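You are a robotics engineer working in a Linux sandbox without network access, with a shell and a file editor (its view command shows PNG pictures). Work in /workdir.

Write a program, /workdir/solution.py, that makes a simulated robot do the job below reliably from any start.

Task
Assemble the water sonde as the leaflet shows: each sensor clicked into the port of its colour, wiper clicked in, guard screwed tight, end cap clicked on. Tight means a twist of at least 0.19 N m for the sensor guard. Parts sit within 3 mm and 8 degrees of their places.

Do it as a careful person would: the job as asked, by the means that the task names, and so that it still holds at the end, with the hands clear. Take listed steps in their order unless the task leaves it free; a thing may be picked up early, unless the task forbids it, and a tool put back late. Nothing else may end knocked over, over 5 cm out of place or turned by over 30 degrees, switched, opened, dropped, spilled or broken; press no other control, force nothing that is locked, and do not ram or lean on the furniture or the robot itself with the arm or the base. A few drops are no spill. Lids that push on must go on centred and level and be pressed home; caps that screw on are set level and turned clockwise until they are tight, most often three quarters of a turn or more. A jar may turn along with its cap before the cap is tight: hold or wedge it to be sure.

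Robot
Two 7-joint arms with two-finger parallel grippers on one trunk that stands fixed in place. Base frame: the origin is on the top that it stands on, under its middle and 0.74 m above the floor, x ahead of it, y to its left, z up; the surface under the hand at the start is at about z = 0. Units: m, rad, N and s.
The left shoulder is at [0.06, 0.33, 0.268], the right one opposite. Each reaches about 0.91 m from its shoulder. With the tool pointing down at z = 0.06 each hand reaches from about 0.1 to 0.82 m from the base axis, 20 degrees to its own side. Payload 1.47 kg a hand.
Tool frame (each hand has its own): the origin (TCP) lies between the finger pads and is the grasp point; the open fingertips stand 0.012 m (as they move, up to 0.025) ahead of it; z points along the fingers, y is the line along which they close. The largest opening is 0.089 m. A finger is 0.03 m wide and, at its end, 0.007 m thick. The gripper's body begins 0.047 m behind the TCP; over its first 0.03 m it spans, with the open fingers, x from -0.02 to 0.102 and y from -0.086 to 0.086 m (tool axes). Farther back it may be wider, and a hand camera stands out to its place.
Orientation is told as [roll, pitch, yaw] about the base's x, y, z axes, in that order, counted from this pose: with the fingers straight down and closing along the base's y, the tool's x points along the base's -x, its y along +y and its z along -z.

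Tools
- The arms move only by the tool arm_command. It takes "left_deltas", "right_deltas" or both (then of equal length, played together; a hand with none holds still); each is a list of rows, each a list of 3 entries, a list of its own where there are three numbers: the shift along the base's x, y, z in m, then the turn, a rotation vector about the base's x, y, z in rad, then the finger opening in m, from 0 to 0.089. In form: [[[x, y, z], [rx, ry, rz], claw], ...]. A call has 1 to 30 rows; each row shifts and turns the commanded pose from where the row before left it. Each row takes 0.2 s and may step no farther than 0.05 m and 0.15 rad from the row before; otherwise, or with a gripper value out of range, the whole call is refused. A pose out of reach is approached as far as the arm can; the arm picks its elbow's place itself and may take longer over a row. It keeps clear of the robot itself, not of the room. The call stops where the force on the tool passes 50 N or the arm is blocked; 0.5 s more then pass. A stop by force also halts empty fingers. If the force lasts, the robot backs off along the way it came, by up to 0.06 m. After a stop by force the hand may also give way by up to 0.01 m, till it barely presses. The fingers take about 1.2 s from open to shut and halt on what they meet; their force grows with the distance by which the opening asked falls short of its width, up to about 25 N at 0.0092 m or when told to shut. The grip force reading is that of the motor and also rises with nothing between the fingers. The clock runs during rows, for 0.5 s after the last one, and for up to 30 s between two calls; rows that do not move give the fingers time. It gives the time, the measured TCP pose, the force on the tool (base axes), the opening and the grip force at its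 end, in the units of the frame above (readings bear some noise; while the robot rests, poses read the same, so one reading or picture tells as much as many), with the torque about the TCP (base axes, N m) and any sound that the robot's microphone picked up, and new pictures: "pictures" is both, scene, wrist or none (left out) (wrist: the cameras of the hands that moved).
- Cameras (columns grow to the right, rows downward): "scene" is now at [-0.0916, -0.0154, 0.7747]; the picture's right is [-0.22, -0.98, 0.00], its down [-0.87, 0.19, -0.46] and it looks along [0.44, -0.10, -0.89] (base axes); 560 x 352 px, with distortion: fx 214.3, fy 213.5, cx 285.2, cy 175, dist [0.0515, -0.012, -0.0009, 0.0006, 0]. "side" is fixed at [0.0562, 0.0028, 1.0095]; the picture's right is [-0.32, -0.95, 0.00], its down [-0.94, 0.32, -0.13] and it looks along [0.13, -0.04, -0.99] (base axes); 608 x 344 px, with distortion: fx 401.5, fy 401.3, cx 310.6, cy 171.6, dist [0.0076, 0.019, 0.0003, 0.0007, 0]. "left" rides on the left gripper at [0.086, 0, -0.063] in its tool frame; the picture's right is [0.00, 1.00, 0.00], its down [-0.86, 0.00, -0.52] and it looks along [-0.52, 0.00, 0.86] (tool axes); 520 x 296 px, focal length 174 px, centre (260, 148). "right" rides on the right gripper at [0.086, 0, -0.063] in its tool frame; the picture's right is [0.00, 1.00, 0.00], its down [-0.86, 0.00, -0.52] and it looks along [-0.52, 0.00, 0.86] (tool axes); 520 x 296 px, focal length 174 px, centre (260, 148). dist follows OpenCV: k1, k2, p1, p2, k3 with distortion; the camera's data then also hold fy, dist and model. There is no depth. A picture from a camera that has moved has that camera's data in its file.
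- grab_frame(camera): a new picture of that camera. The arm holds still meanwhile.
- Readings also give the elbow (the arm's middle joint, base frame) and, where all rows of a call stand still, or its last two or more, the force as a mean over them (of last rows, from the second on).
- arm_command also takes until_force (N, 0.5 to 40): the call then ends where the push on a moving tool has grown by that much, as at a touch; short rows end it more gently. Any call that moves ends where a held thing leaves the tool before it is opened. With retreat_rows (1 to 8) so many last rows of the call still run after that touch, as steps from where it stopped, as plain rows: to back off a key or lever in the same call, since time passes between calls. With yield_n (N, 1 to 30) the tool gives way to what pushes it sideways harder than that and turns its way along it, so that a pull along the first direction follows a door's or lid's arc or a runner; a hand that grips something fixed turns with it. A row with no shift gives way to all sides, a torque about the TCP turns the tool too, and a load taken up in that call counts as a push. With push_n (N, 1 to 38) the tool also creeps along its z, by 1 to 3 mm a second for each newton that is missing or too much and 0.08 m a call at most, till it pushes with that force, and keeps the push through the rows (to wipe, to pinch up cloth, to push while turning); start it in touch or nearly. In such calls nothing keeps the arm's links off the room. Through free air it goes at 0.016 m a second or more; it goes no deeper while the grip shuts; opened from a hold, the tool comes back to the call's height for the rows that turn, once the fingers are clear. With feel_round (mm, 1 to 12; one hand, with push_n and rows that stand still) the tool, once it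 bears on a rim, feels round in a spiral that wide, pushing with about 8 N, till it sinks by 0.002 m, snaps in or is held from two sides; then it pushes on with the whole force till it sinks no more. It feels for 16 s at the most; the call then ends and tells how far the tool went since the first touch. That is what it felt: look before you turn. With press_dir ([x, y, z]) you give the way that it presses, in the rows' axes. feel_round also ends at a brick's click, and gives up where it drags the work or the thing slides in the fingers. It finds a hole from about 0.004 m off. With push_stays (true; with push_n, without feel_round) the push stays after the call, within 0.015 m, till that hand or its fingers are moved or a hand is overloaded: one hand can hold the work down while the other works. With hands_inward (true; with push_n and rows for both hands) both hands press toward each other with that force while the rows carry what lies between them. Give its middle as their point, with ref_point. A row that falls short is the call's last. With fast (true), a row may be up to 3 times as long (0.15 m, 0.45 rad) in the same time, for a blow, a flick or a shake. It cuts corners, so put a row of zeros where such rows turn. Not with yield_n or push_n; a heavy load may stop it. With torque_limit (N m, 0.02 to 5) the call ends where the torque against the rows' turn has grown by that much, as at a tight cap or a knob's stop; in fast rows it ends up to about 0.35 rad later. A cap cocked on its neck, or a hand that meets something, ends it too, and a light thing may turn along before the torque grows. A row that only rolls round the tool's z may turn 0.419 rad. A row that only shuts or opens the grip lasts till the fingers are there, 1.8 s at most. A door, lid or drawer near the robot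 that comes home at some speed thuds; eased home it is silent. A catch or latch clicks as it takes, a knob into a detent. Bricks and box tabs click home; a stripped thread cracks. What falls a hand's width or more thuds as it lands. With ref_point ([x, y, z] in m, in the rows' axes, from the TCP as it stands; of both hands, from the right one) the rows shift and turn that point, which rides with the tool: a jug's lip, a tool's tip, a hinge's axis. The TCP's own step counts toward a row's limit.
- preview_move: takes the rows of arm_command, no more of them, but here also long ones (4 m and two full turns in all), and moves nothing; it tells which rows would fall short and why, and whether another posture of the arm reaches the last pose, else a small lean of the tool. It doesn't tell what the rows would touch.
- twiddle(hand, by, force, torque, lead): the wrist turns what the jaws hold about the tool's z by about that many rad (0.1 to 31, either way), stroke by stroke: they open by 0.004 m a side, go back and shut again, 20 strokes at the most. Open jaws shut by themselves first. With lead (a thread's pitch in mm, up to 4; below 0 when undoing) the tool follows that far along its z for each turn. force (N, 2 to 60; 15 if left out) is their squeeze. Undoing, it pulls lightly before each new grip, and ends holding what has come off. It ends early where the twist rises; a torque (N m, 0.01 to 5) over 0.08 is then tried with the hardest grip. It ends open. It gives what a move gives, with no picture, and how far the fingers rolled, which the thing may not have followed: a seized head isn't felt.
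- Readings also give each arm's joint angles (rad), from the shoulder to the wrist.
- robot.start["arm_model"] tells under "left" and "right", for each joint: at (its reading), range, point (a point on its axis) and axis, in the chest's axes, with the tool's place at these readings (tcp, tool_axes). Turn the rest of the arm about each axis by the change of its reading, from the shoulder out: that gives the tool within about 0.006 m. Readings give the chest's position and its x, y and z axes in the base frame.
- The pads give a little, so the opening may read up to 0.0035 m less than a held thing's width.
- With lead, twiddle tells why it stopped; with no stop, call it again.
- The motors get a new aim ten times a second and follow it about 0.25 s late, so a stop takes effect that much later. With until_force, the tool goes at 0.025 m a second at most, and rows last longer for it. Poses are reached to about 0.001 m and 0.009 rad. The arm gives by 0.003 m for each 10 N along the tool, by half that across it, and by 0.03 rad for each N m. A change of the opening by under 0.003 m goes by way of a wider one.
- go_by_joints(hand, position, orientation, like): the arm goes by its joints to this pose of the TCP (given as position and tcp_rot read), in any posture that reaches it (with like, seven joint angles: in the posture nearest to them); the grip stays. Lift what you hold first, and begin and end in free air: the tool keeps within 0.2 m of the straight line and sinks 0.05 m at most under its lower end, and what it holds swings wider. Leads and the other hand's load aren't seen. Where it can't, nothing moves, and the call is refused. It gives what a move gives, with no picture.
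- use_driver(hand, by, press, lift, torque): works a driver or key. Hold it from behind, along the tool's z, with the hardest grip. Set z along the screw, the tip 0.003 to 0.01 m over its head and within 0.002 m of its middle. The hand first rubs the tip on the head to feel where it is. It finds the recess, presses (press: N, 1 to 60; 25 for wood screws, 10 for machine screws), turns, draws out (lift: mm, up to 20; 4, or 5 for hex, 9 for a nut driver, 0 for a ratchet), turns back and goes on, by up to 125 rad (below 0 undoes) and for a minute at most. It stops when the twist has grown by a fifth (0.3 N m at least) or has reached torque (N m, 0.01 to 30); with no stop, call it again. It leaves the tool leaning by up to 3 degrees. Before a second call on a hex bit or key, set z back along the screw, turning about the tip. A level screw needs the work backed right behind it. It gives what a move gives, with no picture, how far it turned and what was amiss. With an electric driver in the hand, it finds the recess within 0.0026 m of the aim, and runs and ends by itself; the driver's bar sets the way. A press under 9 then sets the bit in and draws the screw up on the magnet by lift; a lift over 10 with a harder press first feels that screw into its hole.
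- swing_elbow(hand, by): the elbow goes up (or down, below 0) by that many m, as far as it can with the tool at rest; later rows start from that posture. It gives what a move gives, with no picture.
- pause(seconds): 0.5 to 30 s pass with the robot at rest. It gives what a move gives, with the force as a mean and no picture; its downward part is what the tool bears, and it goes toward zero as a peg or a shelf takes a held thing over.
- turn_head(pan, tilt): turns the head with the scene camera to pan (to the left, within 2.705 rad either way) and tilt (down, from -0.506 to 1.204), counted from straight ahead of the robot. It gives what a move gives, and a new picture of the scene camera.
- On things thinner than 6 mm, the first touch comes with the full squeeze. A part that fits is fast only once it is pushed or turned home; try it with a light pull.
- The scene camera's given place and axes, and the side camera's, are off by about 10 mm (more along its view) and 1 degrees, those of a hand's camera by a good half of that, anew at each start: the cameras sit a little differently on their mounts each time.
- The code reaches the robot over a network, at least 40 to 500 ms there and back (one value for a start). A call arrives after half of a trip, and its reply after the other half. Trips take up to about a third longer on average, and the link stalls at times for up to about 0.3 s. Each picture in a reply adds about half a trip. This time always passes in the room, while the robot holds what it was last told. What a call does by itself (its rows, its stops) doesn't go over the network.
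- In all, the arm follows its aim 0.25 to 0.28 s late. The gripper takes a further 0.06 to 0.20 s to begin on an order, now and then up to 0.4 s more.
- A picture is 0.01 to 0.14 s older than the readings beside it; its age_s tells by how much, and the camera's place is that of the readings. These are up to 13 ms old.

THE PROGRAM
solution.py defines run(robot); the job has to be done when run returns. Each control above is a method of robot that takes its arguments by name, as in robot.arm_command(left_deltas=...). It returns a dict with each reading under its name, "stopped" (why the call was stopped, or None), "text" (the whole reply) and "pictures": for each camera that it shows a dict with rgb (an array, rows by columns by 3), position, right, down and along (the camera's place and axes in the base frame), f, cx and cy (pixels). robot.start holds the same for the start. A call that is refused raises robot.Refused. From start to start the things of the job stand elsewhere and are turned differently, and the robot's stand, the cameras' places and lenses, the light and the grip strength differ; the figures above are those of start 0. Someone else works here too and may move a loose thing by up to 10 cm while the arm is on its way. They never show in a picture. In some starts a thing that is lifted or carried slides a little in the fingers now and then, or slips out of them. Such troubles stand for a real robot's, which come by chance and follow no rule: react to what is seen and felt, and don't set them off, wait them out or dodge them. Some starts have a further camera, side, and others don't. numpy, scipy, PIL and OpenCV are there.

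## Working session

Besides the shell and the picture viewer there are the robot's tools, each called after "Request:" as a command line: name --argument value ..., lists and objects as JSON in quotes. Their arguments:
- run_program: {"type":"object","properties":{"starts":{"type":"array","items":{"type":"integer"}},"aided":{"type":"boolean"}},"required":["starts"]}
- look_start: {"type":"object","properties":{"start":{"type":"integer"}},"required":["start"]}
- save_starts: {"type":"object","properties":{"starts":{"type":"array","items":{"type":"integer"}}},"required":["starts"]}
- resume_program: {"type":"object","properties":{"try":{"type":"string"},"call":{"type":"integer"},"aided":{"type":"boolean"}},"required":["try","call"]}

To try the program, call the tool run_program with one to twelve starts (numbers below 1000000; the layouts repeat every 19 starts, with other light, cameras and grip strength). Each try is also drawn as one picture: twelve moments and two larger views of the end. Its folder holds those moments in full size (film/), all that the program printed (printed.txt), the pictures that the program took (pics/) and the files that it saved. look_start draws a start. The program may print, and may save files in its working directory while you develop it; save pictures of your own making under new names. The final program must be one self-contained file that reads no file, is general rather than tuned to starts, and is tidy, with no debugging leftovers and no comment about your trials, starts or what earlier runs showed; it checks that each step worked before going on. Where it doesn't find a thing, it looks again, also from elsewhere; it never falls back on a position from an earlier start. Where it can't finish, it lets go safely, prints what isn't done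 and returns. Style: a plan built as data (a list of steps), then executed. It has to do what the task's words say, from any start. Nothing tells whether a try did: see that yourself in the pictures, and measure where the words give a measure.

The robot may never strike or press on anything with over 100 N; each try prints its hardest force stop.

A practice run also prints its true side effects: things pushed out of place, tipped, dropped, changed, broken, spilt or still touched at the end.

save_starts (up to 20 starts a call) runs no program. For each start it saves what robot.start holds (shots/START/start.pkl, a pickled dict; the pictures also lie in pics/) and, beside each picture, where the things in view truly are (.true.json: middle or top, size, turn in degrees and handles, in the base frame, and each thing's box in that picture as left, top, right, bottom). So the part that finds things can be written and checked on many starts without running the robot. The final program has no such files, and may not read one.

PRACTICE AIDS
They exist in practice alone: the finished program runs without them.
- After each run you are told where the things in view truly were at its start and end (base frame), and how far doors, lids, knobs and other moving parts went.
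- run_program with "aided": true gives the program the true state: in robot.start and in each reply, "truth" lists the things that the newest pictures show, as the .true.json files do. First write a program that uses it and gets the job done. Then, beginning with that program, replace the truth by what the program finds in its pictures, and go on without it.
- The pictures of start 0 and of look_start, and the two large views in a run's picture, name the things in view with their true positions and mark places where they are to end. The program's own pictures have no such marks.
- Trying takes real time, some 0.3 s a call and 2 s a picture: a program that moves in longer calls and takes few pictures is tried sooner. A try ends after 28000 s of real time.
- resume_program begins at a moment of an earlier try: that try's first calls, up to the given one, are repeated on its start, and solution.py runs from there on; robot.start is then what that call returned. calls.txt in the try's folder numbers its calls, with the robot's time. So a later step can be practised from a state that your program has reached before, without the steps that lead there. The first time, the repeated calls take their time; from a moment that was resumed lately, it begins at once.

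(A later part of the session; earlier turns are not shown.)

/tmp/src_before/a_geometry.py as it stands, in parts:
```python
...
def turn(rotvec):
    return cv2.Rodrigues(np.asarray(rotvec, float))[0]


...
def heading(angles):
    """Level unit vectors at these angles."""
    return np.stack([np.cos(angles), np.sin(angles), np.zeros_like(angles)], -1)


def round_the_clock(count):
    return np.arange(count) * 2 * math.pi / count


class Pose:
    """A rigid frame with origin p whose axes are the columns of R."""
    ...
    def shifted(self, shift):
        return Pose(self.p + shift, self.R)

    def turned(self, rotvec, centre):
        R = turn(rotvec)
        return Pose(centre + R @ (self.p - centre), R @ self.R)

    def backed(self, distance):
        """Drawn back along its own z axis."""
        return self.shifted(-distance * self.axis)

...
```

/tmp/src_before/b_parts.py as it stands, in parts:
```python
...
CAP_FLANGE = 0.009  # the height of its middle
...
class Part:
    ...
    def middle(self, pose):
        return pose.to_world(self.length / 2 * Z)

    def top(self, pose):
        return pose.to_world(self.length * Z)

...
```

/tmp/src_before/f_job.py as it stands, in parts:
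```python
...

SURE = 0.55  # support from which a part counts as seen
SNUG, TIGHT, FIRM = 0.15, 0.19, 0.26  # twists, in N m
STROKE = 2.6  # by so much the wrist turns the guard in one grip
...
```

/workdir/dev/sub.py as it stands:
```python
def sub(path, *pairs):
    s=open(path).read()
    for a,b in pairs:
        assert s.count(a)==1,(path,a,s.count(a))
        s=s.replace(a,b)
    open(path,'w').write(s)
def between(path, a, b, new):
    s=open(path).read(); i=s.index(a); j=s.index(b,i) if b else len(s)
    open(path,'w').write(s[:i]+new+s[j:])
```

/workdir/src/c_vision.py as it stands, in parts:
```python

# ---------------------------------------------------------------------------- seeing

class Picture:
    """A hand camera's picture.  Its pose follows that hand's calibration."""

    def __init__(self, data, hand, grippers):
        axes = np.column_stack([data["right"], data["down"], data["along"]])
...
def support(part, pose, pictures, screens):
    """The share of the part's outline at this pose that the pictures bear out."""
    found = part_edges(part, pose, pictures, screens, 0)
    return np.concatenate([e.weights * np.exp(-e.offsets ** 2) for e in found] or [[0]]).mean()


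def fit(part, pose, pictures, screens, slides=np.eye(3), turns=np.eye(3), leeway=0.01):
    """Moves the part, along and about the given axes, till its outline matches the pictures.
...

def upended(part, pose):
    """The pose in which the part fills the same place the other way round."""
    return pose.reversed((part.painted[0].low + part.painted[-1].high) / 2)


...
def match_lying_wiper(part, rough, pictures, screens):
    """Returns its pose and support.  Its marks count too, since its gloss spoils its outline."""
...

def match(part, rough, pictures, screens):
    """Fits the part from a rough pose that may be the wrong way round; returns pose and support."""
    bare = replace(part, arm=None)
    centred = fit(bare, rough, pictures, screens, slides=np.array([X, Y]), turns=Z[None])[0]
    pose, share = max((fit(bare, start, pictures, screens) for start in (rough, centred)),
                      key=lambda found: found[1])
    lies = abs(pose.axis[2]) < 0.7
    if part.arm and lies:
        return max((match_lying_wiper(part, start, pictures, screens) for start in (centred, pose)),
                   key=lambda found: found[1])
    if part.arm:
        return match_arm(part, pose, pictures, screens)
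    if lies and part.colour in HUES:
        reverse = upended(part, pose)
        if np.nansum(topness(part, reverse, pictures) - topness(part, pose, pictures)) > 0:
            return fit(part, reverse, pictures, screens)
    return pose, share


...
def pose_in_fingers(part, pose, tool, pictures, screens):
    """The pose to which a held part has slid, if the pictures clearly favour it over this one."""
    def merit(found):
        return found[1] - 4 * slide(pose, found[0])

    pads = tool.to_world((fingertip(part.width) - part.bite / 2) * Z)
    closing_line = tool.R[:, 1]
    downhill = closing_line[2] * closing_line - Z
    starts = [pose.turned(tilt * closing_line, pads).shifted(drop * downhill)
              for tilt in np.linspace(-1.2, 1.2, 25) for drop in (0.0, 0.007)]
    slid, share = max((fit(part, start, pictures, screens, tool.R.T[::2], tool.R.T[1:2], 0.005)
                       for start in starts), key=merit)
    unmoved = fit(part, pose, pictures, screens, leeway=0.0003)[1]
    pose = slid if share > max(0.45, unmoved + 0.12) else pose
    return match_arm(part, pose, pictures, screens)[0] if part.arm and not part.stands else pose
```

Request:
run_program --starts '[3,7,9,10]' --aided true

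```text
start 3: the program ran to its end; ended at 1934 s after 875 calls; force stops 0; side effects: none; picture: runs/037_start3/film.png
truly, at the start (base frame, m): oxygen sensor middle [0.302, 0.188, 0.058], turned -90.0 degrees; turbidity sensor middle [0.302, 0.112, 0.055], turned -90.0 degrees; acidity sensor middle [0.302, 0.226, 0.052], turned -90.0 degrees; salinity sensor middle [0.302, 0.074, 0.049], turned -90.0 degrees; wiper middle [0.302, 0.143, 0.068], turned -90.0 degrees; sensor guard middle [0.137, -0.183, 0.029], turned 85.0 degrees; end cap middle [0.397, -0.228, 0.024], turned 113.0 degrees; sonde body middle [0.302, -0.045, 0.059], turned -90.0 degrees; sonde kit board middle [0.357, -0.045, 0.013], turned -90.0 degrees; sonde leaflet middle [0.628, -0.042, 0.133], turned -92.0 degrees
truly, at the end (base frame, m): oxygen sensor middle [0.314, -0.057, 0.14], turned -105.0 degrees; turbidity sensor middle [0.314, -0.033, 0.137], turned 0.0 degrees; acidity sensor middle [0.29, -0.033, 0.134], turned -101.0 degrees; salinity sensor middle [0.29, -0.057, 0.131], turned -64.0 degrees; wiper middle [0.302, -0.052, 0.15], turned -91.0 degrees; sensor guard middle [0.302, -0.045, 0.155], turned -12.0 degrees; end cap middle [0.302, -0.045, 0.222], turned 144.0 degrees
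While trying to click the green sensor into the green port: the green sensor slipped out of the fingers.
While trying to click the wiper in, pointing as in the leaflet: the wiper slipped out of the fingers.
While trying to click the end cap on: the end cap slipped out of the fingers.
While trying to click the end cap on: the end cap is no longer where it was.
While trying to click the end cap on: the end cap slipped out of the fingers.
The sonde is assembled.

start 7: the program ran to its end; ended at 1717 s after 847 calls; force stops 0; side effects: none; picture: runs/037_start7/film.png
truly, at the start (base frame, m): oxygen sensor middle [0.252, 0.238, 0.058], turned -90.0 degrees; turbidity sensor middle [0.252, 0.162, 0.055], turned -90.0 degrees; acidity sensor middle [0.252, 0.276, 0.052], turned -90.0 degrees; salinity sensor middle [0.252, 0.124, 0.049], turned -90.0 degrees; wiper middle [0.252, 0.193, 0.068], turned -90.0 degrees; sensor guard middle [0.339, -0.275, 0.069], turned -78.0 degrees; end cap middle [0.169, -0.233, 0.024], turned -41.0 degrees; sonde leaflet middle [0.577, 0.005, 0.133], turned -90.0 degrees; sonde body middle [0.252, 0.005, 0.059], turned -90.0 degrees; sonde kit board middle [0.307, 0.005, 0.013], turned -90.0 degrees
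truly, at the end (base frame, m): oxygen sensor middle [0.263, -0.007, 0.14], turned 105.0 degrees; turbidity sensor middle [0.263, 0.017, 0.137], turned 0.0 degrees; acidity sensor middle [0.24, 0.017, 0.134], turned -105.0 degrees; salinity sensor middle [0.24, -0.007, 0.131], turned -92.0 degrees; wiper middle [0.252, -0.002, 0.15], turned -91.0 degrees; sensor guard middle [0.252, 0.005, 0.155], turned -1.0 degrees; end cap middle [0.252, 0.005, 0.222], turned 30.0 degrees
While trying to click the green sensor into the green port: the green sensor slipped out of the fingers.
While trying to click the wiper in, pointing as in the leaflet: the wiper slipped out of the fingers.
While trying to click the end cap on: the end cap slipped out of the fingers.
While trying to click the end cap on: the end cap slipped out of the fingers.
The sonde is assembled.

start 9: the program ran to its end; ended at 712 s after 300 calls; force stops 0; side effects: none; picture: runs/037_start9/film.png
truly, at the start (base frame, m): oxygen sensor middle [0.302, 0.288, 0.058], turned -90.0 degrees; turbidity sensor middle [0.302, 0.212, 0.055], turned -90.0 degrees; acidity sensor middle [0.302, 0.326, 0.052], turned -90.0 degrees; salinity sensor middle [0.302, 0.174, 0.049], turned -90.0 degrees; wiper middle [0.302, 0.243, 0.068], turned -90.0 degrees; sensor guard middle [0.333, -0.097, 0.069], turned 126.0 degrees; end cap middle [0.204, -0.193, 0.022], turned 55.0 degrees; sonde leaflet middle [0.626, 0.026, 0.133], turned -91.0 degrees; sonde body middle [0.302, 0.055, 0.059], turned -90.0 degrees; sonde kit board middle [0.357, 0.055, 0.013], turned -90.0 degrees
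truly, at the end (base frame, m): oxygen sensor middle [0.302, 0.288, 0.058], turned -90.0 degrees; turbidity sensor middle [0.302, 0.212, 0.055], turned -90.0 degrees; acidity sensor middle [0.334, 0.132, 0.017], turned -123.0 degrees; salinity sensor middle [0.29, 0.043, 0.131], turned -60.0 degrees; wiper middle [0.302, 0.243, 0.068], turned -90.0 degrees; sensor guard middle [0.333, -0.097, 0.069], turned 126.0 degrees; end cap middle [0.204, -0.193, 0.022], turned 55.0 degrees
While trying to click the red sensor into the red port: the red sensor slipped out of the fingers.
While trying to click the red sensor into the red port: the fingers did not get hold of the red sensor.
While trying to click the red sensor into the red port: the red sensor lies where no hand can grip it well.
While trying to click the red sensor into the red port: the red sensor lies where no hand can grip it well.
While trying to click the red sensor into the red port: the red sensor lies where no hand can grip it well.
While trying to click the red sensor into the red port: the red sensor lies where no hand can grip it well.
While trying to click the red sensor into the red port: the red sensor lies where no hand can grip it well.
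While trying to click the red sensor into the red port: the red sensor lies where no hand can grip it well.
Not done: click the red sensor into the red port; click the yellow sensor into the yellow port; click the blue sensor into the blue port; click the wiper in, pointing as in the leaflet; set the guard on its thread; screw the guard tight; click the end cap on; take the hands away.

start 10: the program ran to its end; ended at 2805 s after 1376 calls; force stops 0; side effects: none; picture: runs/037_start10/film.png
truly, at the start (base frame, m): oxygen sensor middle [0.302, 0.138, 0.058], turned -90.0 degrees; turbidity sensor middle [0.302, 0.062, 0.055], turned -90.0 degrees; acidity sensor middle [0.302, 0.176, 0.052], turned -90.0 degrees; salinity sensor middle [0.302, 0.024, 0.049], turned -90.0 degrees; wiper middle [0.302, 0.093, 0.068], turned -90.0 degrees; sensor guard middle [0.281, -0.496, 0.029], turned 177.0 degrees; end cap middle [0.339, -0.323, 0.024], turned -172.0 degrees; sonde body middle [0.302, -0.095, 0.059], turned -90.0 degrees; sonde kit board middle [0.357, -0.095, 0.013], turned -90.0 degrees; collection tube middle [0.484, -0.15, 0.755], turned -90.0 degrees; collection tube middle [0.484, -0.19, 0.755], turned -90.0 degrees; collection tube middle [0.484, -0.23, 0.755], turned -90.0 degrees; collection tube middle [0.484, -0.27, 0.755], turned -90.0 degrees; sonde leaflet middle [0.627, -0.095, 0.133], turned -90.0 degrees
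truly, at the end (base frame, m): oxygen sensor middle [0.314, -0.107, 0.14], turned -105.0 degrees; turbidity sensor middle [0.314, -0.083, 0.137], turned -100.0 degrees; acidity sensor middle [0.29, -0.083, 0.134], turned -105.0 degrees; salinity sensor middle [0.29, -0.107, 0.131], turned -75.0 degrees; wiper middle [0.302, -0.102, 0.15], turned -89.0 degrees; sensor guard middle [0.302, -0.095, 0.155], turned -165.0 degrees; end cap middle [0.302, -0.095, 0.222], turned -69.0 degrees; sonde body middle [0.302, -0.095, 0.059], turned -90.0 degrees
While trying to click the yellow sensor into the yellow port: the yellow sensor slipped out of the fingers.
While trying to click the wiper in, pointing as in the leaflet: the wiper slipped out of the fingers.
While trying to click the wiper in, pointing as in the leaflet: the wiper is not between the fingers.
While trying to click the wiper in, pointing as in the leaflet: the wiper sits too badly in the fingers.
While trying to click the end cap on: the end cap slipped out of the fingers.
While trying to click the end cap on: the end cap slipped out of the fingers.
While trying to click the end cap on: the end cap is nowhere to be seen.
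While trying to click the end cap on: the end cap is no longer where it was.
While trying to click the end cap on: the end cap does not go down into place.
The sonde is assembled.
```

```bash
cd /workdir && cp -r src src_run037; F='s/ q \[[^]]*\]//; s/  */ /g'; grep -A12 "DROP red" runs/037_start9/dev.log | sed -e "$F" | tail -10 | cut -c1-130; echo; grep -A200 "DROP end cap" runs/037_start10/dev.log | grep "DROP\|found\|HITCH\|put\|FEEL\|AGAIN\|inspect\|grasp\|FORCE" | sed -e "$F" | cut -c1-150 | sed -n '5,26p'; grep -A4 "DROP end cap" runs/037_start10/dev.log | grep see | sed -e "$F"
```

```text
 383.5 c191 p49 see red sensor 0.82 0.82 0.58 at [335. 127. 17.] tilt 89.7 | err [0.3 0.5 0.4] T90 Y81.0
 399.6 c200 p52 see red sensor 0.87 0.86 0.86 at [335. 127. 18.] tilt 91.1 | err [0.2 0.5 0.5] T90 Y81.0
 399.6 c200 p52 found red sensor at [335. 128. 17.] tilt 90.0 | err [0.2 0.5 0.2] T90 Y81.0
 420.3 c204 p53 there red sensor 0.79
 424.8 c206 p54 there red sensor 0.80
 429.3 c208 p55 there red sensor 0.75
 437.3 c214 p56 there red sensor 0.80
 441.3 c216 p56 HITCH the fingers did not get hold of the red sensor
 453.4 c221 p56 click the red sensor into the red port
 467.4 c230 p59 see red sensor 0.86 0.85 0.31 at [335. 132. 18.] tilt 90.7 | err [ 0.8 -0.3 0.9] T90 Y-123.0

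1678.2 c830 p158 DROP end cap 10 12 [301.8 -94.7 239.1]
1681.3 c831 p158 HITCH the end cap slipped out of the fingers
2069.7 c1032 p216 HITCH the end cap is nowhere to be seen
2131.2 c1066 p226 found end cap at [ 296. -181. 28.] tilt 137.5 | err [-0.1 -2. -3.2] T131 Y-22.0
2158.7 c1076 p229 HITCH the end cap is no longer where it was
2189.5 c1092 p232 found end cap at [ 296. -180. 30.] tilt 125.0 | err [-0.2 -1.2 -0.9] T131 Y-22.0
2228.0 c1109 p236 grasp right rot [ 0.1 -17.2 82.9] open 0.0587 foot [5.7 0. 6.1] F [-1.2 -0.5 3.5] at [ 297. -180. 30.] tilt 125.0 | err [ 0.7 -0.5 0
2251.9 c1118 p238 inspect q0.52/0.18 foot moved [-3.6 0. 5.6] rot -7.4 TAKEN at [378. 93. 259.] tilt 82.8 | err [0.4 6.8 1.6] T96 Y-1.0
2265.6 c1122 p238 grasp left rot [ 82.2 -15.7 -178.4] open 0.0231 foot [-1. 0. 39.] F [0.8 0.3 0. ] at [378. 93. 257.] tilt 82.5 | err [ 0.1 7.1 -1. ]
2300.9 c1139 p240 inspect q0.40/0.11 foot moved [ 3.1 -0. 6.4] rot 9.9 at [300. -94. 251.] tilt 0.2 | err [2.4 0.6 6.8] T13 Y-50.0
2318.3 c1148 p242 inspect q0.38/0.11 foot moved [ 1.9 -0. 6.4] rot 6.7 at [301. -94. 251.] tilt 0.2 | err [2.6 0.7 6.8] T13 Y-50.0
2330.0 c1154 p242 put True [ 0.2 -0.4 9.3] F [ 0.3 -0.1 1.7] at [302. -95. 232.] tilt 0.5 | err [1.9 1. 7.4] T12 Y-50.0
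2333.4 c1155 p242 AGAIN True [ 0.1 -0.4 9.2]
2340.5 c1156 p242 FEEL [ 0.2 -1.1 9.2] F [1.1 0.4 0.6] at [302. -96. 232.] tilt 1.8 | err [1.7 0.4 7.3] T10 Y-50.0
2340.5 c1156 p242 HITCH the end cap does not go down into place
2365.0 c1167 p244 inspect q0.48/0.07 foot moved [-0. -0. 4.] rot -1.2 at [410. 75. 253.] tilt 0.1 | err [1.2 1.2 6.6] T11 Y-35.0
2391.1 c1179 p244 put True [ 0.2 0. 11.2] F [ 0.1 -0.8 -0.5] at [412. 75. 35.] tilt 0.1 | err [1.1 1.3 7.2] T10 Y-35.0
2391.1 c1179 p244 HITCH the end cap does not go down into place
2409.7 c1188 p246 inspect q0.48/0.10 foot moved [0.3 0. 4.4] rot -0.5 at [411. 146. 255.] tilt 0.2 | err [1. 1.6 7.2] T10 Y-20.0
2435.3 c1200 p246 put True [ 0.3 -0.2 10.8] F [ 0. -0.2 -0.1] at [412. 145. 35.] tilt 0.2 | err [1.1 1.1 6.8] T9 Y-20.0
2435.3 c1200 p246 HITCH the end cap does not go down into place
2439.8 c1201 p246 HITCH the left hand fell short: out of reach
1625.5 c803 p151 see end cap 0.80 0.32 0.10 at [ 378. -260. 24.] tilt 0.8 | err [-0. 0.2 -0.2] T0 Y-119.0
1647.0 c813 p154 see end cap 0.78 0.78 0.14 at [ 378. -260. 25.] tilt 3.0 | err [0.3 0.4 0.8] T0 Y-119.0
1704.1 c845 p161 see end cap 0.23 0.11 0.10 at [ 315. -177. 23.] tilt 2.6 | err [19.2 2.3 -8.2] T131 Y-22.0
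1723.8 c855 p163 see end cap 0.51 0.44 0.26 at [ 291. -177. 17.] tilt 10.3 | err [ -5.4 1.5 -13.5] T131 Y-22.0
```

```bash
cd /workdir && python - <<'E'
exec(open('dev/sub.py').read())
sub('src/c_vision.py',("share > max(0.45, unmoved + 0.12) else pose","share > max(0.33 + unmoved / 3, 0.12 + unmoved) else pose"),
('''    pose, share = max((fit(bare, start, pictures, screens) for start in (rough, centred)),
                      key=lambda found: found[1])
''','''    pose, share = best_of(fit(bare, start, pictures, screens) for start in (rough, centred))
    if share < SURE and not part.slender and len(pictures) > 2:
        tipped = (rough.turned(0.7 * axis, part.middle(rough)).shifted(part.length / 2 * Z)
                  for axis in heading(round_the_clock(8)))
        return best_of(fit(part, start, pictures, screens) for start in tipped)
'''),
('''        return max((match_lying_wiper(part, start, pictures, screens) for start in (centred, pose)),
                   key=lambda found: found[1])
''','''        return best_of(match_lying_wiper(part, p, pictures, screens) for p in (centred, pose))
'''),
('''def upended(''','''def best_of(sightings):
    return max(sightings, key=lambda sighting: sighting[1])


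def upended('''),
("- seeing\n\n","- seeing\n\nSURE = 0.55  # support from which a part counts as seen\n\n\n"))
sub('src/f_job.py',("SURE = 0.55  # support from which a part counts as seen\n",""))
E
awk 'length>100' src/*.py
(OMP_NUM_THREADS=1 python dev/t19.py 'end cap' runs/037_start10 & OMP_NUM_THREADS=1 python dev/t19.py 'end cap' runs/037_start3 runs/037_start7 runs/030_start18 runs/030_start6; wait) | sed 's/ [0-9]*\([cs]\)[0-9]=/ \1/g'
cat runs/0{23,24,27,30,34,37}_*/dev.log | grep -o "inspect q[0-9./]*" | tr -d 'inspectq ' | awk -F/ '{o=($1>0.45&&$1>$2+0.12); n=($1>0.33+$2/3&&$1>$2+0.12); if(o!=n) print $0; c++} END{print c}'
```

```text
rt3: s78(3)/40 c83(1)/0 c85(1)/23 c86(1)/0 c78(0)/24 c83(1)/26 c81(1)/0 c84(1)/28
rt7: s90(2)/27 c82(1)/23 c84(0)/18 c83(1)/17 c81(1)/20 c70(4)/28 c66(2)/18
t10: s83(2)/38 c75(1)/26 c72(1)/27 c79(0)/18 c78(1)/0 c36(17)/15 s54(14)/18 c50(11)/11 c36(14)/19 s56(5)/34 c49(11)/42 s36(12)/26 c48(11)/38 s49(7)/37 c50(11)/21 c52(11)/9 s24(9)/21 c54(11)/8 cX/35 c53(11)/45 c64(9)/23 s53(15)/27 c47(12)/8 s44(7)/30 c59(10)/10 c48(10)/33 s90(2)/19 c90(1)/0
t18: s92(2)/37 c89(1)/20 c88(1)/18 c66(0)/22 c83(1)/21 c76(0)/23 c83(1)/16 c63(1)/31 c84(1)/17 c65(1)/24 c81(1)/16 c66(2)/22 c82(1)/17
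rt6: s85(1)/38 c80(1)/11 c80(1)/0 c79(1)/57 c86(1)/23 c82(1)/12 c67(3)/31 c64(3)/40 s91(3)/27 c95(1)/25 c85(1)/14
0.40/0.11
0.38/0.11
397
```

```bash
cd /workdir && python - <<'E'
exec(open('dev/sub.py').read())
sub('src/c_vision.py',('''        tipped = (rough.turned(0.7 * axis, part.middle(rough)).shifted(part.length / 2 * Z)
                  for axis in heading(round_the_clock(8)))
        return best_of(fit(part, start, pictures, screens) for start in tipped)
''','''        tipped = (Pose(part.top(rough) - CAP_FLANGE * Z, turn(tilt * axis)).backed(CAP_FLANGE)
                  for tilt in (0.7, 2.4) for axis in heading(round_the_clock(8)))
        pose = best_of(fit(part, start, pictures, screens) for start in tipped)[0]
        return fit(part, pose, pictures, screens)
'''))
E
OMP_NUM_THREADS=1 python dev/t19.py 'end cap p(1[6-9].|2..)' runs/037_start10 | sed 's/ [0-9]*\([cs]\)[0-9]=/ \1/g'
```

```text
t10: c39(14)/0 s54(14)/18 c71(1)/28 c43(13)/31 s56(5)/34 c72(1)/34 s36(12)/26 c68(1)/46 s49(7)/37 c71(1)/17 c67(1)/1 s24(9)/21 c68(1)/0 cX/35 c73(1)/49 c64(5)/23 s53(15)/27 c66(1)/18 s44(7)/30 c59(10)/19 c73(1)/0 s90(2)/19 c90(1)/0
```

```bash
cd /workdir && python - <<'E'
exec(open('dev/sub.py').read())
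between('src/c_vision.py','    if share < SURE and not part.slender','    lies = abs','''    if share < SURE and not part.slender and len(pictures) > 2 and rough is not part.seat:
        return match_tipped_cap(part, rough, pictures, screens)
''')
sub('src/c_vision.py',('def match(part','''def match_tipped_cap(part, rough, pictures, screens):
    """Fits an end cap that leans on something or on its own knob; returns pose and support."""
    starts = (Pose(part.top(rough) - CAP_FLANGE * Z, turn(tilt * axis)).backed(CAP_FLANGE)
              for tilt in (0.7, 2.4) for axis in heading(round_the_clock(8)))
    pose = best_of(fit(part, start, pictures, screens) for start in starts)[0]
    return fit(part, pose, pictures, screens)


def match(part'''))
E
awk 'length>100' src/*.py; dev/build.sh; python - <<'E'
import ast,re
s=open('/workdir/solution.py').read(); t=ast.parse(s)
names={n.name for n in ast.walk(t) if isinstance(n,(ast.FunctionDef,ast.ClassDef))}|{n.id for n in ast.walk(t) if isinstance(n,ast.Name) and isinstance(n.ctx,ast.Store)}
print('once:',[n for n in names if len(re.findall(r'\b'+n+r'\b',s))<2]); print(re.findall(r'DBG|open\(|pickle|truth|print\(',s))
import builtins
loaded={n.id for n in ast.walk(t) if isinstance(n,ast.Name) and isinstance(n.ctx,ast.Load)}
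args={n.arg for n in ast.walk(t) if isinstance(n,ast.arg)}; imps={(a.asname or a.name) for n in ast.walk(t) if isinstance(n,(ast.Import,ast.ImportFrom)) for a in n.names}
print('undefined:',loaded-names-args-imps-set(dir(builtins)))
E
python -c "import solution"; cp solution.py dev/clean_run038.py
```

```text
1868 solution.py
once: ['__matmul__', 'run']
['print(', 'print(', 'print(']
undefined: {'hitch'}
```

Request:
run_program --starts '[475000,475001,475002,475003,475004,475007,475008,475009,475010,475011,475012,475014]' --aided false

```text
start 475000: the program ran to its end; ended at 1247 s after 609 calls; force stops 0; side effects: none; picture: runs/038_start475000/film.png
truly, at the start (base frame, m): oxygen sensor middle [0.252, 0.138, 0.058], turned -90.0 degrees; turbidity sensor middle [0.252, 0.062, 0.055], turned -90.0 degrees; acidity sensor middle [0.252, 0.176, 0.052], turned -90.0 degrees; salinity sensor middle [0.252, 0.024, 0.049], turned -90.0 degrees; wiper middle [0.252, 0.093, 0.068], turned -90.0 degrees; sensor guard middle [0.27, -0.255, 0.069], turned 87.0 degrees; end cap middle [0.188, -0.384, 0.024], turned -56.0 degrees; sonde body middle [0.252, -0.095, 0.059], turned -90.0 degrees; sonde leaflet middle [0.582, -0.09, 0.133], turned -89.0 degrees; sonde kit board middle [0.307, -0.095, 0.013], turned -90.0 degrees
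truly, at the end (base frame, m): oxygen sensor middle [0.264, -0.107, 0.14], turned -105.0 degrees; turbidity sensor middle [0.264, -0.083, 0.137], turned 0.0 degrees; acidity sensor middle [0.24, -0.083, 0.134], turned -105.0 degrees; salinity sensor middle [0.24, -0.107, 0.131], turned -60.0 degrees; wiper middle [0.252, -0.102, 0.15], turned -90.0 degrees; sensor guard middle [0.252, -0.095, 0.155], turned 168.0 degrees; end cap middle [0.252, -0.095, 0.222], turned 3.0 degrees
The sonde is assembled.

start 475001: the program ran to its end; ended at 1249 s after 628 calls; force stops 0; side effects: none; picture: runs/038_start475001/film.png
truly, at the start (base frame, m): oxygen sensor middle [0.302, 0.288, 0.058], turned -90.0 degrees; turbidity sensor middle [0.302, 0.212, 0.055], turned -90.0 degrees; acidity sensor middle [0.302, 0.326, 0.052], turned -90.0 degrees; salinity sensor middle [0.302, 0.174, 0.049], turned -90.0 degrees; wiper middle [0.302, 0.243, 0.068], turned -90.0 degrees; sensor guard middle [0.257, -0.113, 0.069], turned 91.0 degrees; end cap middle [0.4, -0.126, 0.024], turned -51.0 degrees; sonde body middle [0.302, 0.055, 0.059], turned -90.0 degrees; sonde kit board middle [0.357, 0.055, 0.013], turned -90.0 degrees; sonde leaflet middle [0.632, 0.044, 0.133], turned -91.0 degrees
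truly, at the end (base frame, m): oxygen sensor middle [0.314, 0.044, 0.14], turned -105.0 degrees; turbidity sensor middle [0.314, 0.067, 0.137], turned 0.0 degrees; acidity sensor middle [0.291, 0.067, 0.134], turned -105.0 degrees; salinity sensor middle [0.291, 0.044, 0.131], turned -60.0 degrees; wiper middle [0.303, 0.048, 0.15], turned -88.0 degrees; sensor guard middle [0.302, 0.055, 0.155], turned 128.0 degrees; end cap middle [0.302, 0.055, 0.222], turned -33.0 degrees
While trying to click the end cap on: the end cap is no longer where it was.
The sonde is assembled.

start 475002: the program ran to its end; ended at 2282 s after 1169 calls; force stops 0; side effects: sonde acidity on the floor; picture: runs/038_start475002/film.png
truly, at the start (base frame, m): oxygen sensor middle [0.302, 0.238, 0.058], turned -90.0 degrees; turbidity sensor middle [0.302, 0.162, 0.055], turned -90.0 degrees; acidity sensor middle [0.302, 0.276, 0.052], turned -90.0 degrees; salinity sensor middle [0.302, 0.124, 0.049], turned -90.0 degrees; wiper middle [0.302, 0.193, 0.068], turned -90.0 degrees; sensor guard middle [0.332, -0.123, 0.069], turned 36.0 degrees; end cap middle [0.259, -0.273, 0.024], turned 121.0 degrees; sonde body middle [0.302, 0.005, 0.059], turned -90.0 degrees; sonde kit board middle [0.357, 0.005, 0.013], turned -90.0 degrees; sonde leaflet middle [0.627, 0.005, 0.133], turned -90.0 degrees
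truly, at the end (base frame, m): oxygen sensor middle [0.302, 0.238, 0.058], turned -90.0 degrees; turbidity sensor middle [0.302, 0.162, 0.055], turned -90.0 degrees; acidity sensor middle [-1.196, 0.757, -0.733], turned 46.0 degrees; salinity sensor middle [0.29, -0.007, 0.131], turned -73.0 degrees; wiper middle [0.302, 0.193, 0.068], turned -90.0 degrees; sensor guard middle [0.332, -0.123, 0.069], turned 36.0 degrees; end cap middle [0.259, -0.273, 0.024], turned 121.0 degrees
While trying to click the red sensor into the red port: the red sensor slipped out of the fingers.
While trying to click the red sensor into the red port: the red sensor is nowhere to be seen.
While trying to click the red sensor into the red port: the red sensor is nowhere to be seen.
While trying to click the red sensor into the red port: the red sensor is nowhere to be seen.
While trying to click the red sensor into the red port: the red sensor is nowhere to be seen.
While trying to click the red sensor into the red port: the red sensor is nowhere to be seen.
While trying to click the red sensor into the red port: the red sensor is nowhere to be seen.
Not done: click the red sensor into the red port; click the yellow sensor into the yellow port; click the blue sensor into the blue port; click the wiper in, pointing as in the leaflet; set the guard on its thread; screw the guard tight; click the end cap on; take the hands away.

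start 475003: the program ran to its end; ended at 1245 s after 631 calls; force stops 0; side effects: none; picture: runs/038_start475003/film.png
truly, at the start (base frame, m): oxygen sensor middle [0.302, 0.188, 0.058], turned -90.0 degrees; turbidity sensor middle [0.302, 0.112, 0.055], turned -90.0 degrees; acidity sensor middle [0.302, 0.226, 0.052], turned -90.0 degrees; salinity sensor middle [0.302, 0.074, 0.049], turned -90.0 degrees; wiper middle [0.302, 0.143, 0.068], turned -90.0 degrees; sensor guard middle [0.137, -0.183, 0.029], turned 85.0 degrees; end cap middle [0.397, -0.228, 0.024], turned 113.0 degrees; sonde body middle [0.302, -0.045, 0.059], turned -90.0 degrees; sonde kit board middle [0.357, -0.045, 0.013], turned -90.0 degrees; sonde leaflet middle [0.628, -0.042, 0.133], turned -92.0 degrees
truly, at the end (base frame, m): oxygen sensor middle [0.314, -0.057, 0.14], turned -105.0 degrees; turbidity sensor middle [0.314, -0.033, 0.137], turned 0.0 degrees; acidity sensor middle [0.291, -0.033, 0.134], turned -105.0 degrees; salinity sensor middle [0.29, -0.057, 0.131], turned -75.0 degrees; wiper middle [0.302, -0.052, 0.15], turned -89.0 degrees; sensor guard middle [0.302, -0.045, 0.155], turned -21.0 degrees; end cap middle [0.302, -0.045, 0.222], turned 142.0 degrees
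The sonde is assembled.

start 475004: the program ran to its end; ended at 1197 s after 655 calls; force stops 0; side effects: none; picture: runs/038_start475004/film.png
truly, at the start (base frame, m): oxygen sensor middle [0.252, 0.288, 0.058], turned -90.0 degrees; turbidity sensor middle [0.252, 0.212, 0.055], turned -90.0 degrees; acidity sensor middle [0.252, 0.326, 0.052], turned -90.0 degrees; salinity sensor middle [0.252, 0.174, 0.049], turned -90.0 degrees; wiper middle [0.252, 0.243, 0.068], turned -90.0 degrees; sensor guard middle [0.186, 0.171, 0.069], turned -2.0 degrees; end cap middle [0.242, -0.267, 0.021], turned -111.0 degrees; sonde leaflet middle [0.576, 0.036, 0.133], turned -91.0 degrees; sonde body middle [0.252, 0.055, 0.059], turned -90.0 degrees; sonde kit board middle [0.307, 0.055, 0.013], turned -90.0 degrees
truly, at the end (base frame, m): oxygen sensor middle [0.264, 0.044, 0.14], turned 90.0 degrees; turbidity sensor middle [0.264, 0.067, 0.137], turned 0.0 degrees; acidity sensor middle [0.24, 0.067, 0.134], turned -120.0 degrees; salinity sensor middle [0.24, 0.044, 0.131], turned -135.0 degrees; wiper middle [0.252, 0.048, 0.15], turned -88.0 degrees; sensor guard middle [0.252, 0.055, 0.155], turned -59.0 degrees; end cap middle [0.252, 0.055, 0.222], turned -51.0 degrees
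The sonde is assembled.

start 475007: the program ran to its end; ended at 1075 s after 601 calls; force stops 0; side effects: none; picture: runs/038_start475007/film.png
truly, at the start (base frame, m): oxygen sensor middle [0.252, 0.238, 0.058], turned -90.0 degrees; turbidity sensor middle [0.252, 0.162, 0.055], turned -90.0 degrees; acidity sensor middle [0.252, 0.276, 0.052], turned -90.0 degrees; salinity sensor middle [0.252, 0.124, 0.049], turned -90.0 degrees; wiper middle [0.252, 0.193, 0.068], turned -90.0 degrees; sensor guard middle [0.339, -0.275, 0.069], turned -78.0 degrees; end cap middle [0.169, -0.233, 0.024], turned -41.0 degrees; sonde leaflet middle [0.577, 0.005, 0.133], turned -90.0 degrees; sonde body middle [0.252, 0.005, 0.059], turned -90.0 degrees; sonde kit board middle [0.307, 0.005, 0.013], turned -90.0 degrees
truly, at the end (base frame, m): oxygen sensor middle [0.264, -0.007, 0.14], turned 105.0 degrees; turbidity sensor middle [0.264, 0.017, 0.137], turned -1.0 degrees; acidity sensor middle [0.241, 0.017, 0.134], turned -105.0 degrees; salinity sensor middle [0.241, -0.007, 0.131], turned -75.0 degrees; wiper middle [0.252, -0.002, 0.15], turned -89.0 degrees; sensor guard middle [0.252, 0.005, 0.155], turned -2.0 degrees; end cap middle [0.252, 0.005, 0.222], turned -26.0 degrees
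The sonde is assembled.

start 475008: the program ran to its end; ended at 1181 s after 678 calls; force stops 0; side effects: none; picture: runs/038_start475008/film.png
truly, at the start (base frame, m): oxygen sensor middle [0.302, 0.288, 0.058], turned -90.0 degrees; turbidity sensor middle [0.302, 0.212, 0.055], turned -90.0 degrees; acidity sensor middle [0.302, 0.326, 0.052], turned -90.0 degrees; salinity sensor middle [0.302, 0.174, 0.049], turned -90.0 degrees; wiper middle [0.302, 0.243, 0.068], turned -90.0 degrees; sensor guard middle [0.219, 0.212, 0.069], turned 139.0 degrees; end cap middle [0.398, -0.121, 0.024], turned 166.0 degrees; sonde body middle [0.302, 0.055, 0.059], turned -90.0 degrees; sonde leaflet middle [0.627, 0.055, 0.133], turned -90.0 degrees; sonde kit board middle [0.357, 0.055, 0.013], turned -90.0 degrees
truly, at the end (base frame, m): oxygen sensor middle [0.314, 0.044, 0.14], turned -105.0 degrees; turbidity sensor middle [0.314, 0.067, 0.137], turned 0.0 degrees; acidity sensor middle [0.291, 0.067, 0.134], turned -105.0 degrees; salinity sensor middle [0.291, 0.044, 0.131], turned -60.0 degrees; wiper middle [0.302, 0.048, 0.15], turned -89.0 degrees; sensor guard middle [0.302, 0.055, 0.155], turned 66.0 degrees; end cap middle [0.302, 0.055, 0.222], turned -165.0 degrees
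The sonde is assembled.

start 475009: the program ran to its end; ended at 1192 s after 614 calls; force stops 0; side effects: none; picture: runs/038_start475009/film.png
truly, at the start (base frame, m): oxygen sensor middle [0.302, 0.288, 0.058], turned -90.0 degrees; turbidity sensor middle [0.302, 0.212, 0.055], turned -90.0 degrees; acidity sensor middle [0.302, 0.326, 0.052], turned -90.0 degrees; salinity sensor middle [0.302, 0.174, 0.049], turned -90.0 degrees; wiper middle [0.302, 0.243, 0.068], turned -90.0 degrees; sensor guard middle [0.333, -0.097, 0.069], turned 126.0 degrees; end cap middle [0.204, -0.193, 0.022], turned 55.0 degrees; sonde body middle [0.302, 0.055, 0.059], turned -90.0 degrees; sonde kit board middle [0.357, 0.055, 0.013], turned -90.0 degrees; sonde leaflet middle [0.626, 0.026, 0.133], turned -91.0 degrees
truly, at the end (base frame, m): oxygen sensor middle [0.314, 0.044, 0.14], turned -105.0 degrees; turbidity sensor middle [0.314, 0.067, 0.137], turned 0.0 degrees; acidity sensor middle [0.29, 0.067, 0.134], turned -105.0 degrees; salinity sensor middle [0.29, 0.044, 0.131], turned -60.0 degrees; wiper middle [0.302, 0.048, 0.15], turned -89.0 degrees; sensor guard middle [0.302, 0.055, 0.155], turned 173.0 degrees; end cap middle [0.302, 0.055, 0.222], turned 53.0 degrees
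The sonde is assembled.

start 475010: the program ran to its end; ended at 1159 s after 629 calls; force stops 0; side effects: none; picture: runs/038_start475010/film.png
truly, at the start (base frame, m): oxygen sensor middle [0.302, 0.138, 0.058], turned -90.0 degrees; turbidity sensor middle [0.302, 0.062, 0.055], turned -90.0 degrees; acidity sensor middle [0.302, 0.176, 0.052], turned -90.0 degrees; salinity sensor middle [0.302, 0.024, 0.049], turned -90.0 degrees; wiper middle [0.302, 0.093, 0.068], turned -90.0 degrees; sensor guard middle [0.281, -0.496, 0.029], turned 177.0 degrees; end cap middle [0.339, -0.323, 0.024], turned -172.0 degrees; sonde body middle [0.302, -0.095, 0.059], turned -90.0 degrees; sonde kit board middle [0.357, -0.095, 0.013], turned -90.0 degrees; sonde leaflet middle [0.627, -0.095, 0.133], turned -90.0 degrees
truly, at the end (base frame, m): oxygen sensor middle [0.314, -0.107, 0.14], turned -105.0 degrees; turbidity sensor middle [0.314, -0.083, 0.137], turned 0.0 degrees; acidity sensor middle [0.29, -0.083, 0.134], turned -105.0 degrees; salinity sensor middle [0.29, -0.106, 0.131], turned -75.0 degrees; wiper middle [0.302, -0.102, 0.15], turned -90.0 degrees; sensor guard middle [0.302, -0.095, 0.155], turned -163.0 degrees; end cap middle [0.302, -0.095, 0.222], turned -127.0 degrees; sonde body middle [0.302, -0.095, 0.059], turned -90.0 degrees
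The sonde is assembled.

start 475011: the program ran to its end; ended at 1192 s after 661 calls; force stops 0; side effects: none; picture: runs/038_start475011/film.png
truly, at the start (base frame, m): oxygen sensor middle [0.252, 0.138, 0.058], turned -90.0 degrees; turbidity sensor middle [0.252, 0.062, 0.055], turned -90.0 degrees; acidity sensor middle [0.252, 0.176, 0.052], turned -90.0 degrees; salinity sensor middle [0.252, 0.024, 0.049], turned -90.0 degrees; wiper middle [0.252, 0.093, 0.068], turned -90.0 degrees; sensor guard middle [0.322, -0.291, 0.069], turned -180.0 degrees; end cap middle [0.205, -0.416, 0.021], turned 152.0 degrees; sonde leaflet middle [0.577, -0.095, 0.133], turned -90.0 degrees; sonde body middle [0.252, -0.095, 0.059], turned -90.0 degrees; sonde kit board middle [0.307, -0.095, 0.013], turned -90.0 degrees
truly, at the end (base frame, m): oxygen sensor middle [0.264, -0.107, 0.14], turned -105.0 degrees; turbidity sensor middle [0.264, -0.083, 0.137], turned 0.0 degrees; acidity sensor middle [0.241, -0.083, 0.134], turned -105.0 degrees; salinity sensor middle [0.24, -0.107, 0.131], turned -60.0 degrees; wiper middle [0.252, -0.102, 0.15], turned -88.0 degrees; sensor guard middle [0.252, -0.095, 0.155], turned -173.0 degrees; end cap middle [0.252, -0.095, 0.222], turned -104.0 degrees
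The sonde is assembled.

start 475012: the program ran to its end; ended at 1043 s after 602 calls; force stops 0; side effects: none; picture: runs/038_start475012/film.png
truly, at the start (base frame, m): oxygen sensor middle [0.302, 0.288, 0.058], turned -90.0 degrees; turbidity sensor middle [0.302, 0.212, 0.055], turned -90.0 degrees; acidity sensor middle [0.302, 0.326, 0.052], turned -90.0 degrees; salinity sensor middle [0.302, 0.174, 0.049], turned -90.0 degrees; wiper middle [0.302, 0.243, 0.068], turned -90.0 degrees; sensor guard middle [0.362, -0.153, 0.069], turned 158.0 degrees; end cap middle [0.305, -0.272, 0.02], turned -52.0 degrees; sonde body middle [0.302, 0.055, 0.059], turned -90.0 degrees; sonde kit board middle [0.357, 0.055, 0.013], turned -90.0 degrees; sonde leaflet middle [0.627, 0.055, 0.133], turned -90.0 degrees
truly, at the end (base frame, m): oxygen sensor middle [0.314, 0.044, 0.14], turned -105.0 degrees; turbidity sensor middle [0.314, 0.067, 0.137], turned 0.0 degrees; acidity sensor middle [0.291, 0.067, 0.134], turned -105.0 degrees; salinity sensor middle [0.291, 0.044, 0.131], turned -60.0 degrees; wiper middle [0.303, 0.048, 0.15], turned -89.0 degrees; sensor guard middle [0.302, 0.055, 0.155], turned -139.0 degrees; end cap middle [0.302, 0.055, 0.222], turned 22.0 degrees
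The sonde is assembled.

start 475014: the program ran to its end; ended at 1232 s after 633 calls; force stops 0; side effects: none; picture: runs/038_start475014/film.png
truly, at the start (base frame, m): oxygen sensor middle [0.302, 0.188, 0.058], turned -90.0 degrees; turbidity sensor middle [0.302, 0.112, 0.055], turned -90.0 degrees; acidity sensor middle [0.302, 0.226, 0.052], turned -90.0 degrees; salinity sensor middle [0.302, 0.074, 0.049], turned -90.0 degrees; wiper middle [0.302, 0.143, 0.068], turned -90.0 degrees; sensor guard middle [0.368, -0.315, 0.069], turned 100.0 degrees; end cap middle [0.201, -0.236, 0.021], turned -169.0 degrees; sonde body middle [0.302, -0.045, 0.059], turned -90.0 degrees; sonde kit board middle [0.357, -0.045, 0.013], turned -90.0 degrees; sonde leaflet middle [0.633, -0.032, 0.133], turned -90.0 degrees
truly, at the end (base frame, m): oxygen sensor middle [0.314, -0.056, 0.14], turned -105.0 degrees; turbidity sensor middle [0.314, -0.033, 0.137], turned -11.0 degrees; acidity sensor middle [0.29, -0.033, 0.134], turned -102.0 degrees; salinity sensor middle [0.29, -0.056, 0.131], turned -75.0 degrees; wiper middle [0.302, -0.052, 0.15], turned -88.0 degrees; sensor guard middle [0.302, -0.045, 0.155], turned 171.0 degrees; end cap middle [0.302, -0.045, 0.222], turned -140.0 degrees
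The sonde is assembled.
```

```bash
cd /workdir && cp -r src src_run038; grep -n "pause" runs/038_start475002/calls.txt | head -2; N=$(grep -n "pause" runs/038_start475002/calls.txt | head -1 | cut -d: -f1); sed -n "$((N-7)),$((N))p" runs/038_start475002/calls.txt | cut -c1-150; ls runs/038_start475002/pics | wc -l; ls runs/038_start475002/pics | grep png | sed -n '1,3p;48,56p' | tr '\n' ' '; ls runs/038_start475002/film | tr '\n' ' '
```

```text
177:177 362.8 s pause
178:178 365.1 s pause
170 349.3 s arm_command
171 350.7 s arm_command
172 352.1 s arm_command
173 352.3 s grab_frame
174 354.3 s arm_command
175 356.1 s arm_command
176 360.5 s arm_command
177 362.8 s pause
670
000_left.png 000_right.png 000_scene.png 1066_left.png 1072_right.png 1075_right.png 1078_right.png 1082_right.png 1084_right.png 1086_right.png 108_right.png 1092_left.png 00_0s.png 01_53s.png 02_119s.png 03_206s.png 04_326s.png 05_510s.png 06_778s.png 07_962s.png 08_1186s.png 09_1465s.png 10_1905s.png 11_2282s.png 
```

```bash
cd /workdir && cat > solution.py <<'E'
def run(robot):
    s=robot.start
    print(s['stopped'], s.get('heard'), s['left_position'], s['left_opening'], s['left_force'])
    for k in range(7):
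        r=robot.grab_frame(camera='scene')
        print(r.get('t'), [(t['centre'],t['tilt']) for t in r['truth'] if t['name'].startswith('acid')])
E
```

```text
(no output)
```

Request:
resume_program --try "038_start475002" --call 176 --aided true

```text
start 475002: the program ran to its end; ended at 364 s after 7 calls; force stops 0; side effects: sonde acidity on the floor; picture: runs/039_start475002/film.png
truly, at the start (base frame, m): oxygen sensor middle [0.302, 0.238, 0.058], turned -90.0 degrees; turbidity sensor middle [0.302, 0.162, 0.055], turned -90.0 degrees; acidity sensor middle [0.302, 0.276, 0.052], turned -90.0 degrees; salinity sensor middle [0.302, 0.124, 0.049], turned -90.0 degrees; wiper middle [0.302, 0.193, 0.068], turned -90.0 degrees; sensor guard middle [0.332, -0.123, 0.069], turned 36.0 degrees; end cap middle [0.259, -0.273, 0.024], turned 121.0 degrees; sonde body middle [0.302, 0.005, 0.059], turned -90.0 degrees; sonde kit board middle [0.357, 0.005, 0.013], turned -90.0 degrees; sonde leaflet middle [0.627, 0.005, 0.133], turned -90.0 degrees
truly, at the end (base frame, m): oxygen sensor middle [0.302, 0.238, 0.058], turned -90.0 degrees; turbidity sensor middle [0.302, 0.162, 0.055], turned -90.0 degrees; acidity sensor middle [-0.774, 0.614, -0.729], turned 49.0 degrees; salinity sensor middle [0.29, -0.007, 0.131], turned -73.0 degrees; wiper middle [0.302, 0.193, 0.068], turned -90.0 degrees; sensor guard middle [0.332, -0.123, 0.069], turned 36.0 degrees; end cap middle [0.259, -0.273, 0.024], turned 121.0 degrees; sonde body middle [0.302, 0.005, 0.059], turned -90.0 degrees; sonde kit board middle [0.357, 0.005, 0.013], turned -90.0 degrees; sonde leaflet middle [0.627, 0.005, 0.133], turned -90.0 degrees
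None None [0.2911, 0.0156, 0.2717] 0.0 [0.9, 0.3, 0.4]
None [([0.157, 0.098, 0.007], 90)]
None [([0.091, 0.103, 0.007], 90)]
None [([0.034, 0.107, 0.007], 90)]
None [([-0.012, 0.111, 0.007], 90)]
None [([-0.046, 0.113, 0.007], 90)]
None [([-0.094, 0.112, -0.34], 130)]
None [([-0.446, 0.367, -0.64], 152)]
```

```bash
cd /workdir && cp dev/clean_run038.py solution.py
```

```text
(no output)
```

```bash
cd /workdir; cmp solution.py dev/clean_run038.py && sed -n '/^def match(/,/^def right_way_up/p' solution.py | head -42; grep -n "#" solution.py | grep -iv "^[0-9]*:\s*# ---" | grep -i "start \|run[0-9 ]\|trial\|debug\|earlier" ; python - <<'E'
from PIL import Image
im=Image.open('/workdir/runs/038_start475014/film.png'); print(im.size); w,h=im.size
im.crop((0,int(h*0.6),w,h)).resize((1000,int(1000*h*0.4/w))).save('/workdir/view/a.png')
E
```

```text
def match(part, rough, pictures, screens):
    """Fits the part from a rough pose that may be the wrong way round; returns pose and support."""
    bare = replace(part, arm=None)
    centred = fit(bare, rough, pictures, screens, slides=np.array([X, Y]), turns=Z[None])[0]
    pose, share = best_of(fit(bare, start, pictures, screens) for start in (rough, centred))
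    if share < SURE and not part.slender and len(pictures) > 2 and rough is not part.seat:
        return match_tipped_cap(part, rough, pictures, screens)
    lies = abs(pose.axis[2]) < 0.7
    if part.arm and lies:
        return best_of(match_lying_wiper(part, p, pictures, screens) for p in (centred, pose))
    if part.arm:
        return match_arm(part, pose, pictures, screens)
    if lies and part.colour in HUES:
        reverse = upended(part, pose)
        if np.nansum(topness(part, reverse, pictures) - topness(part, pose, pictures)) > 0:
            return fit(part, reverse, pictures, screens)
    return pose, share


def settled(part, pose, pictures, screens):
    """The fitted pose, made exactly vertical or level if it is so as far as can be told."""
    vertical, level = unit(pose.axis * Z), unit(pose.axis * (X + Y))
    for axis, turns in ((vertical, Z[None]), (level, np.array([Z, pose.axis]))):
        if pose.axis @ axis > math.cos(part.plumb):
            pose = pose.turned(rotvec_of(swing(pose.axis, axis)), part.middle(pose))
            return fit(part, pose, pictures, screens, turns=turns, leeway=0.002)[0]
    return pose


def right_way_up(pose, pictures, screens):
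879:OVERRUN = 0.013  # by so much a place may be higher or deeper than expected
(1280, 1000)
```

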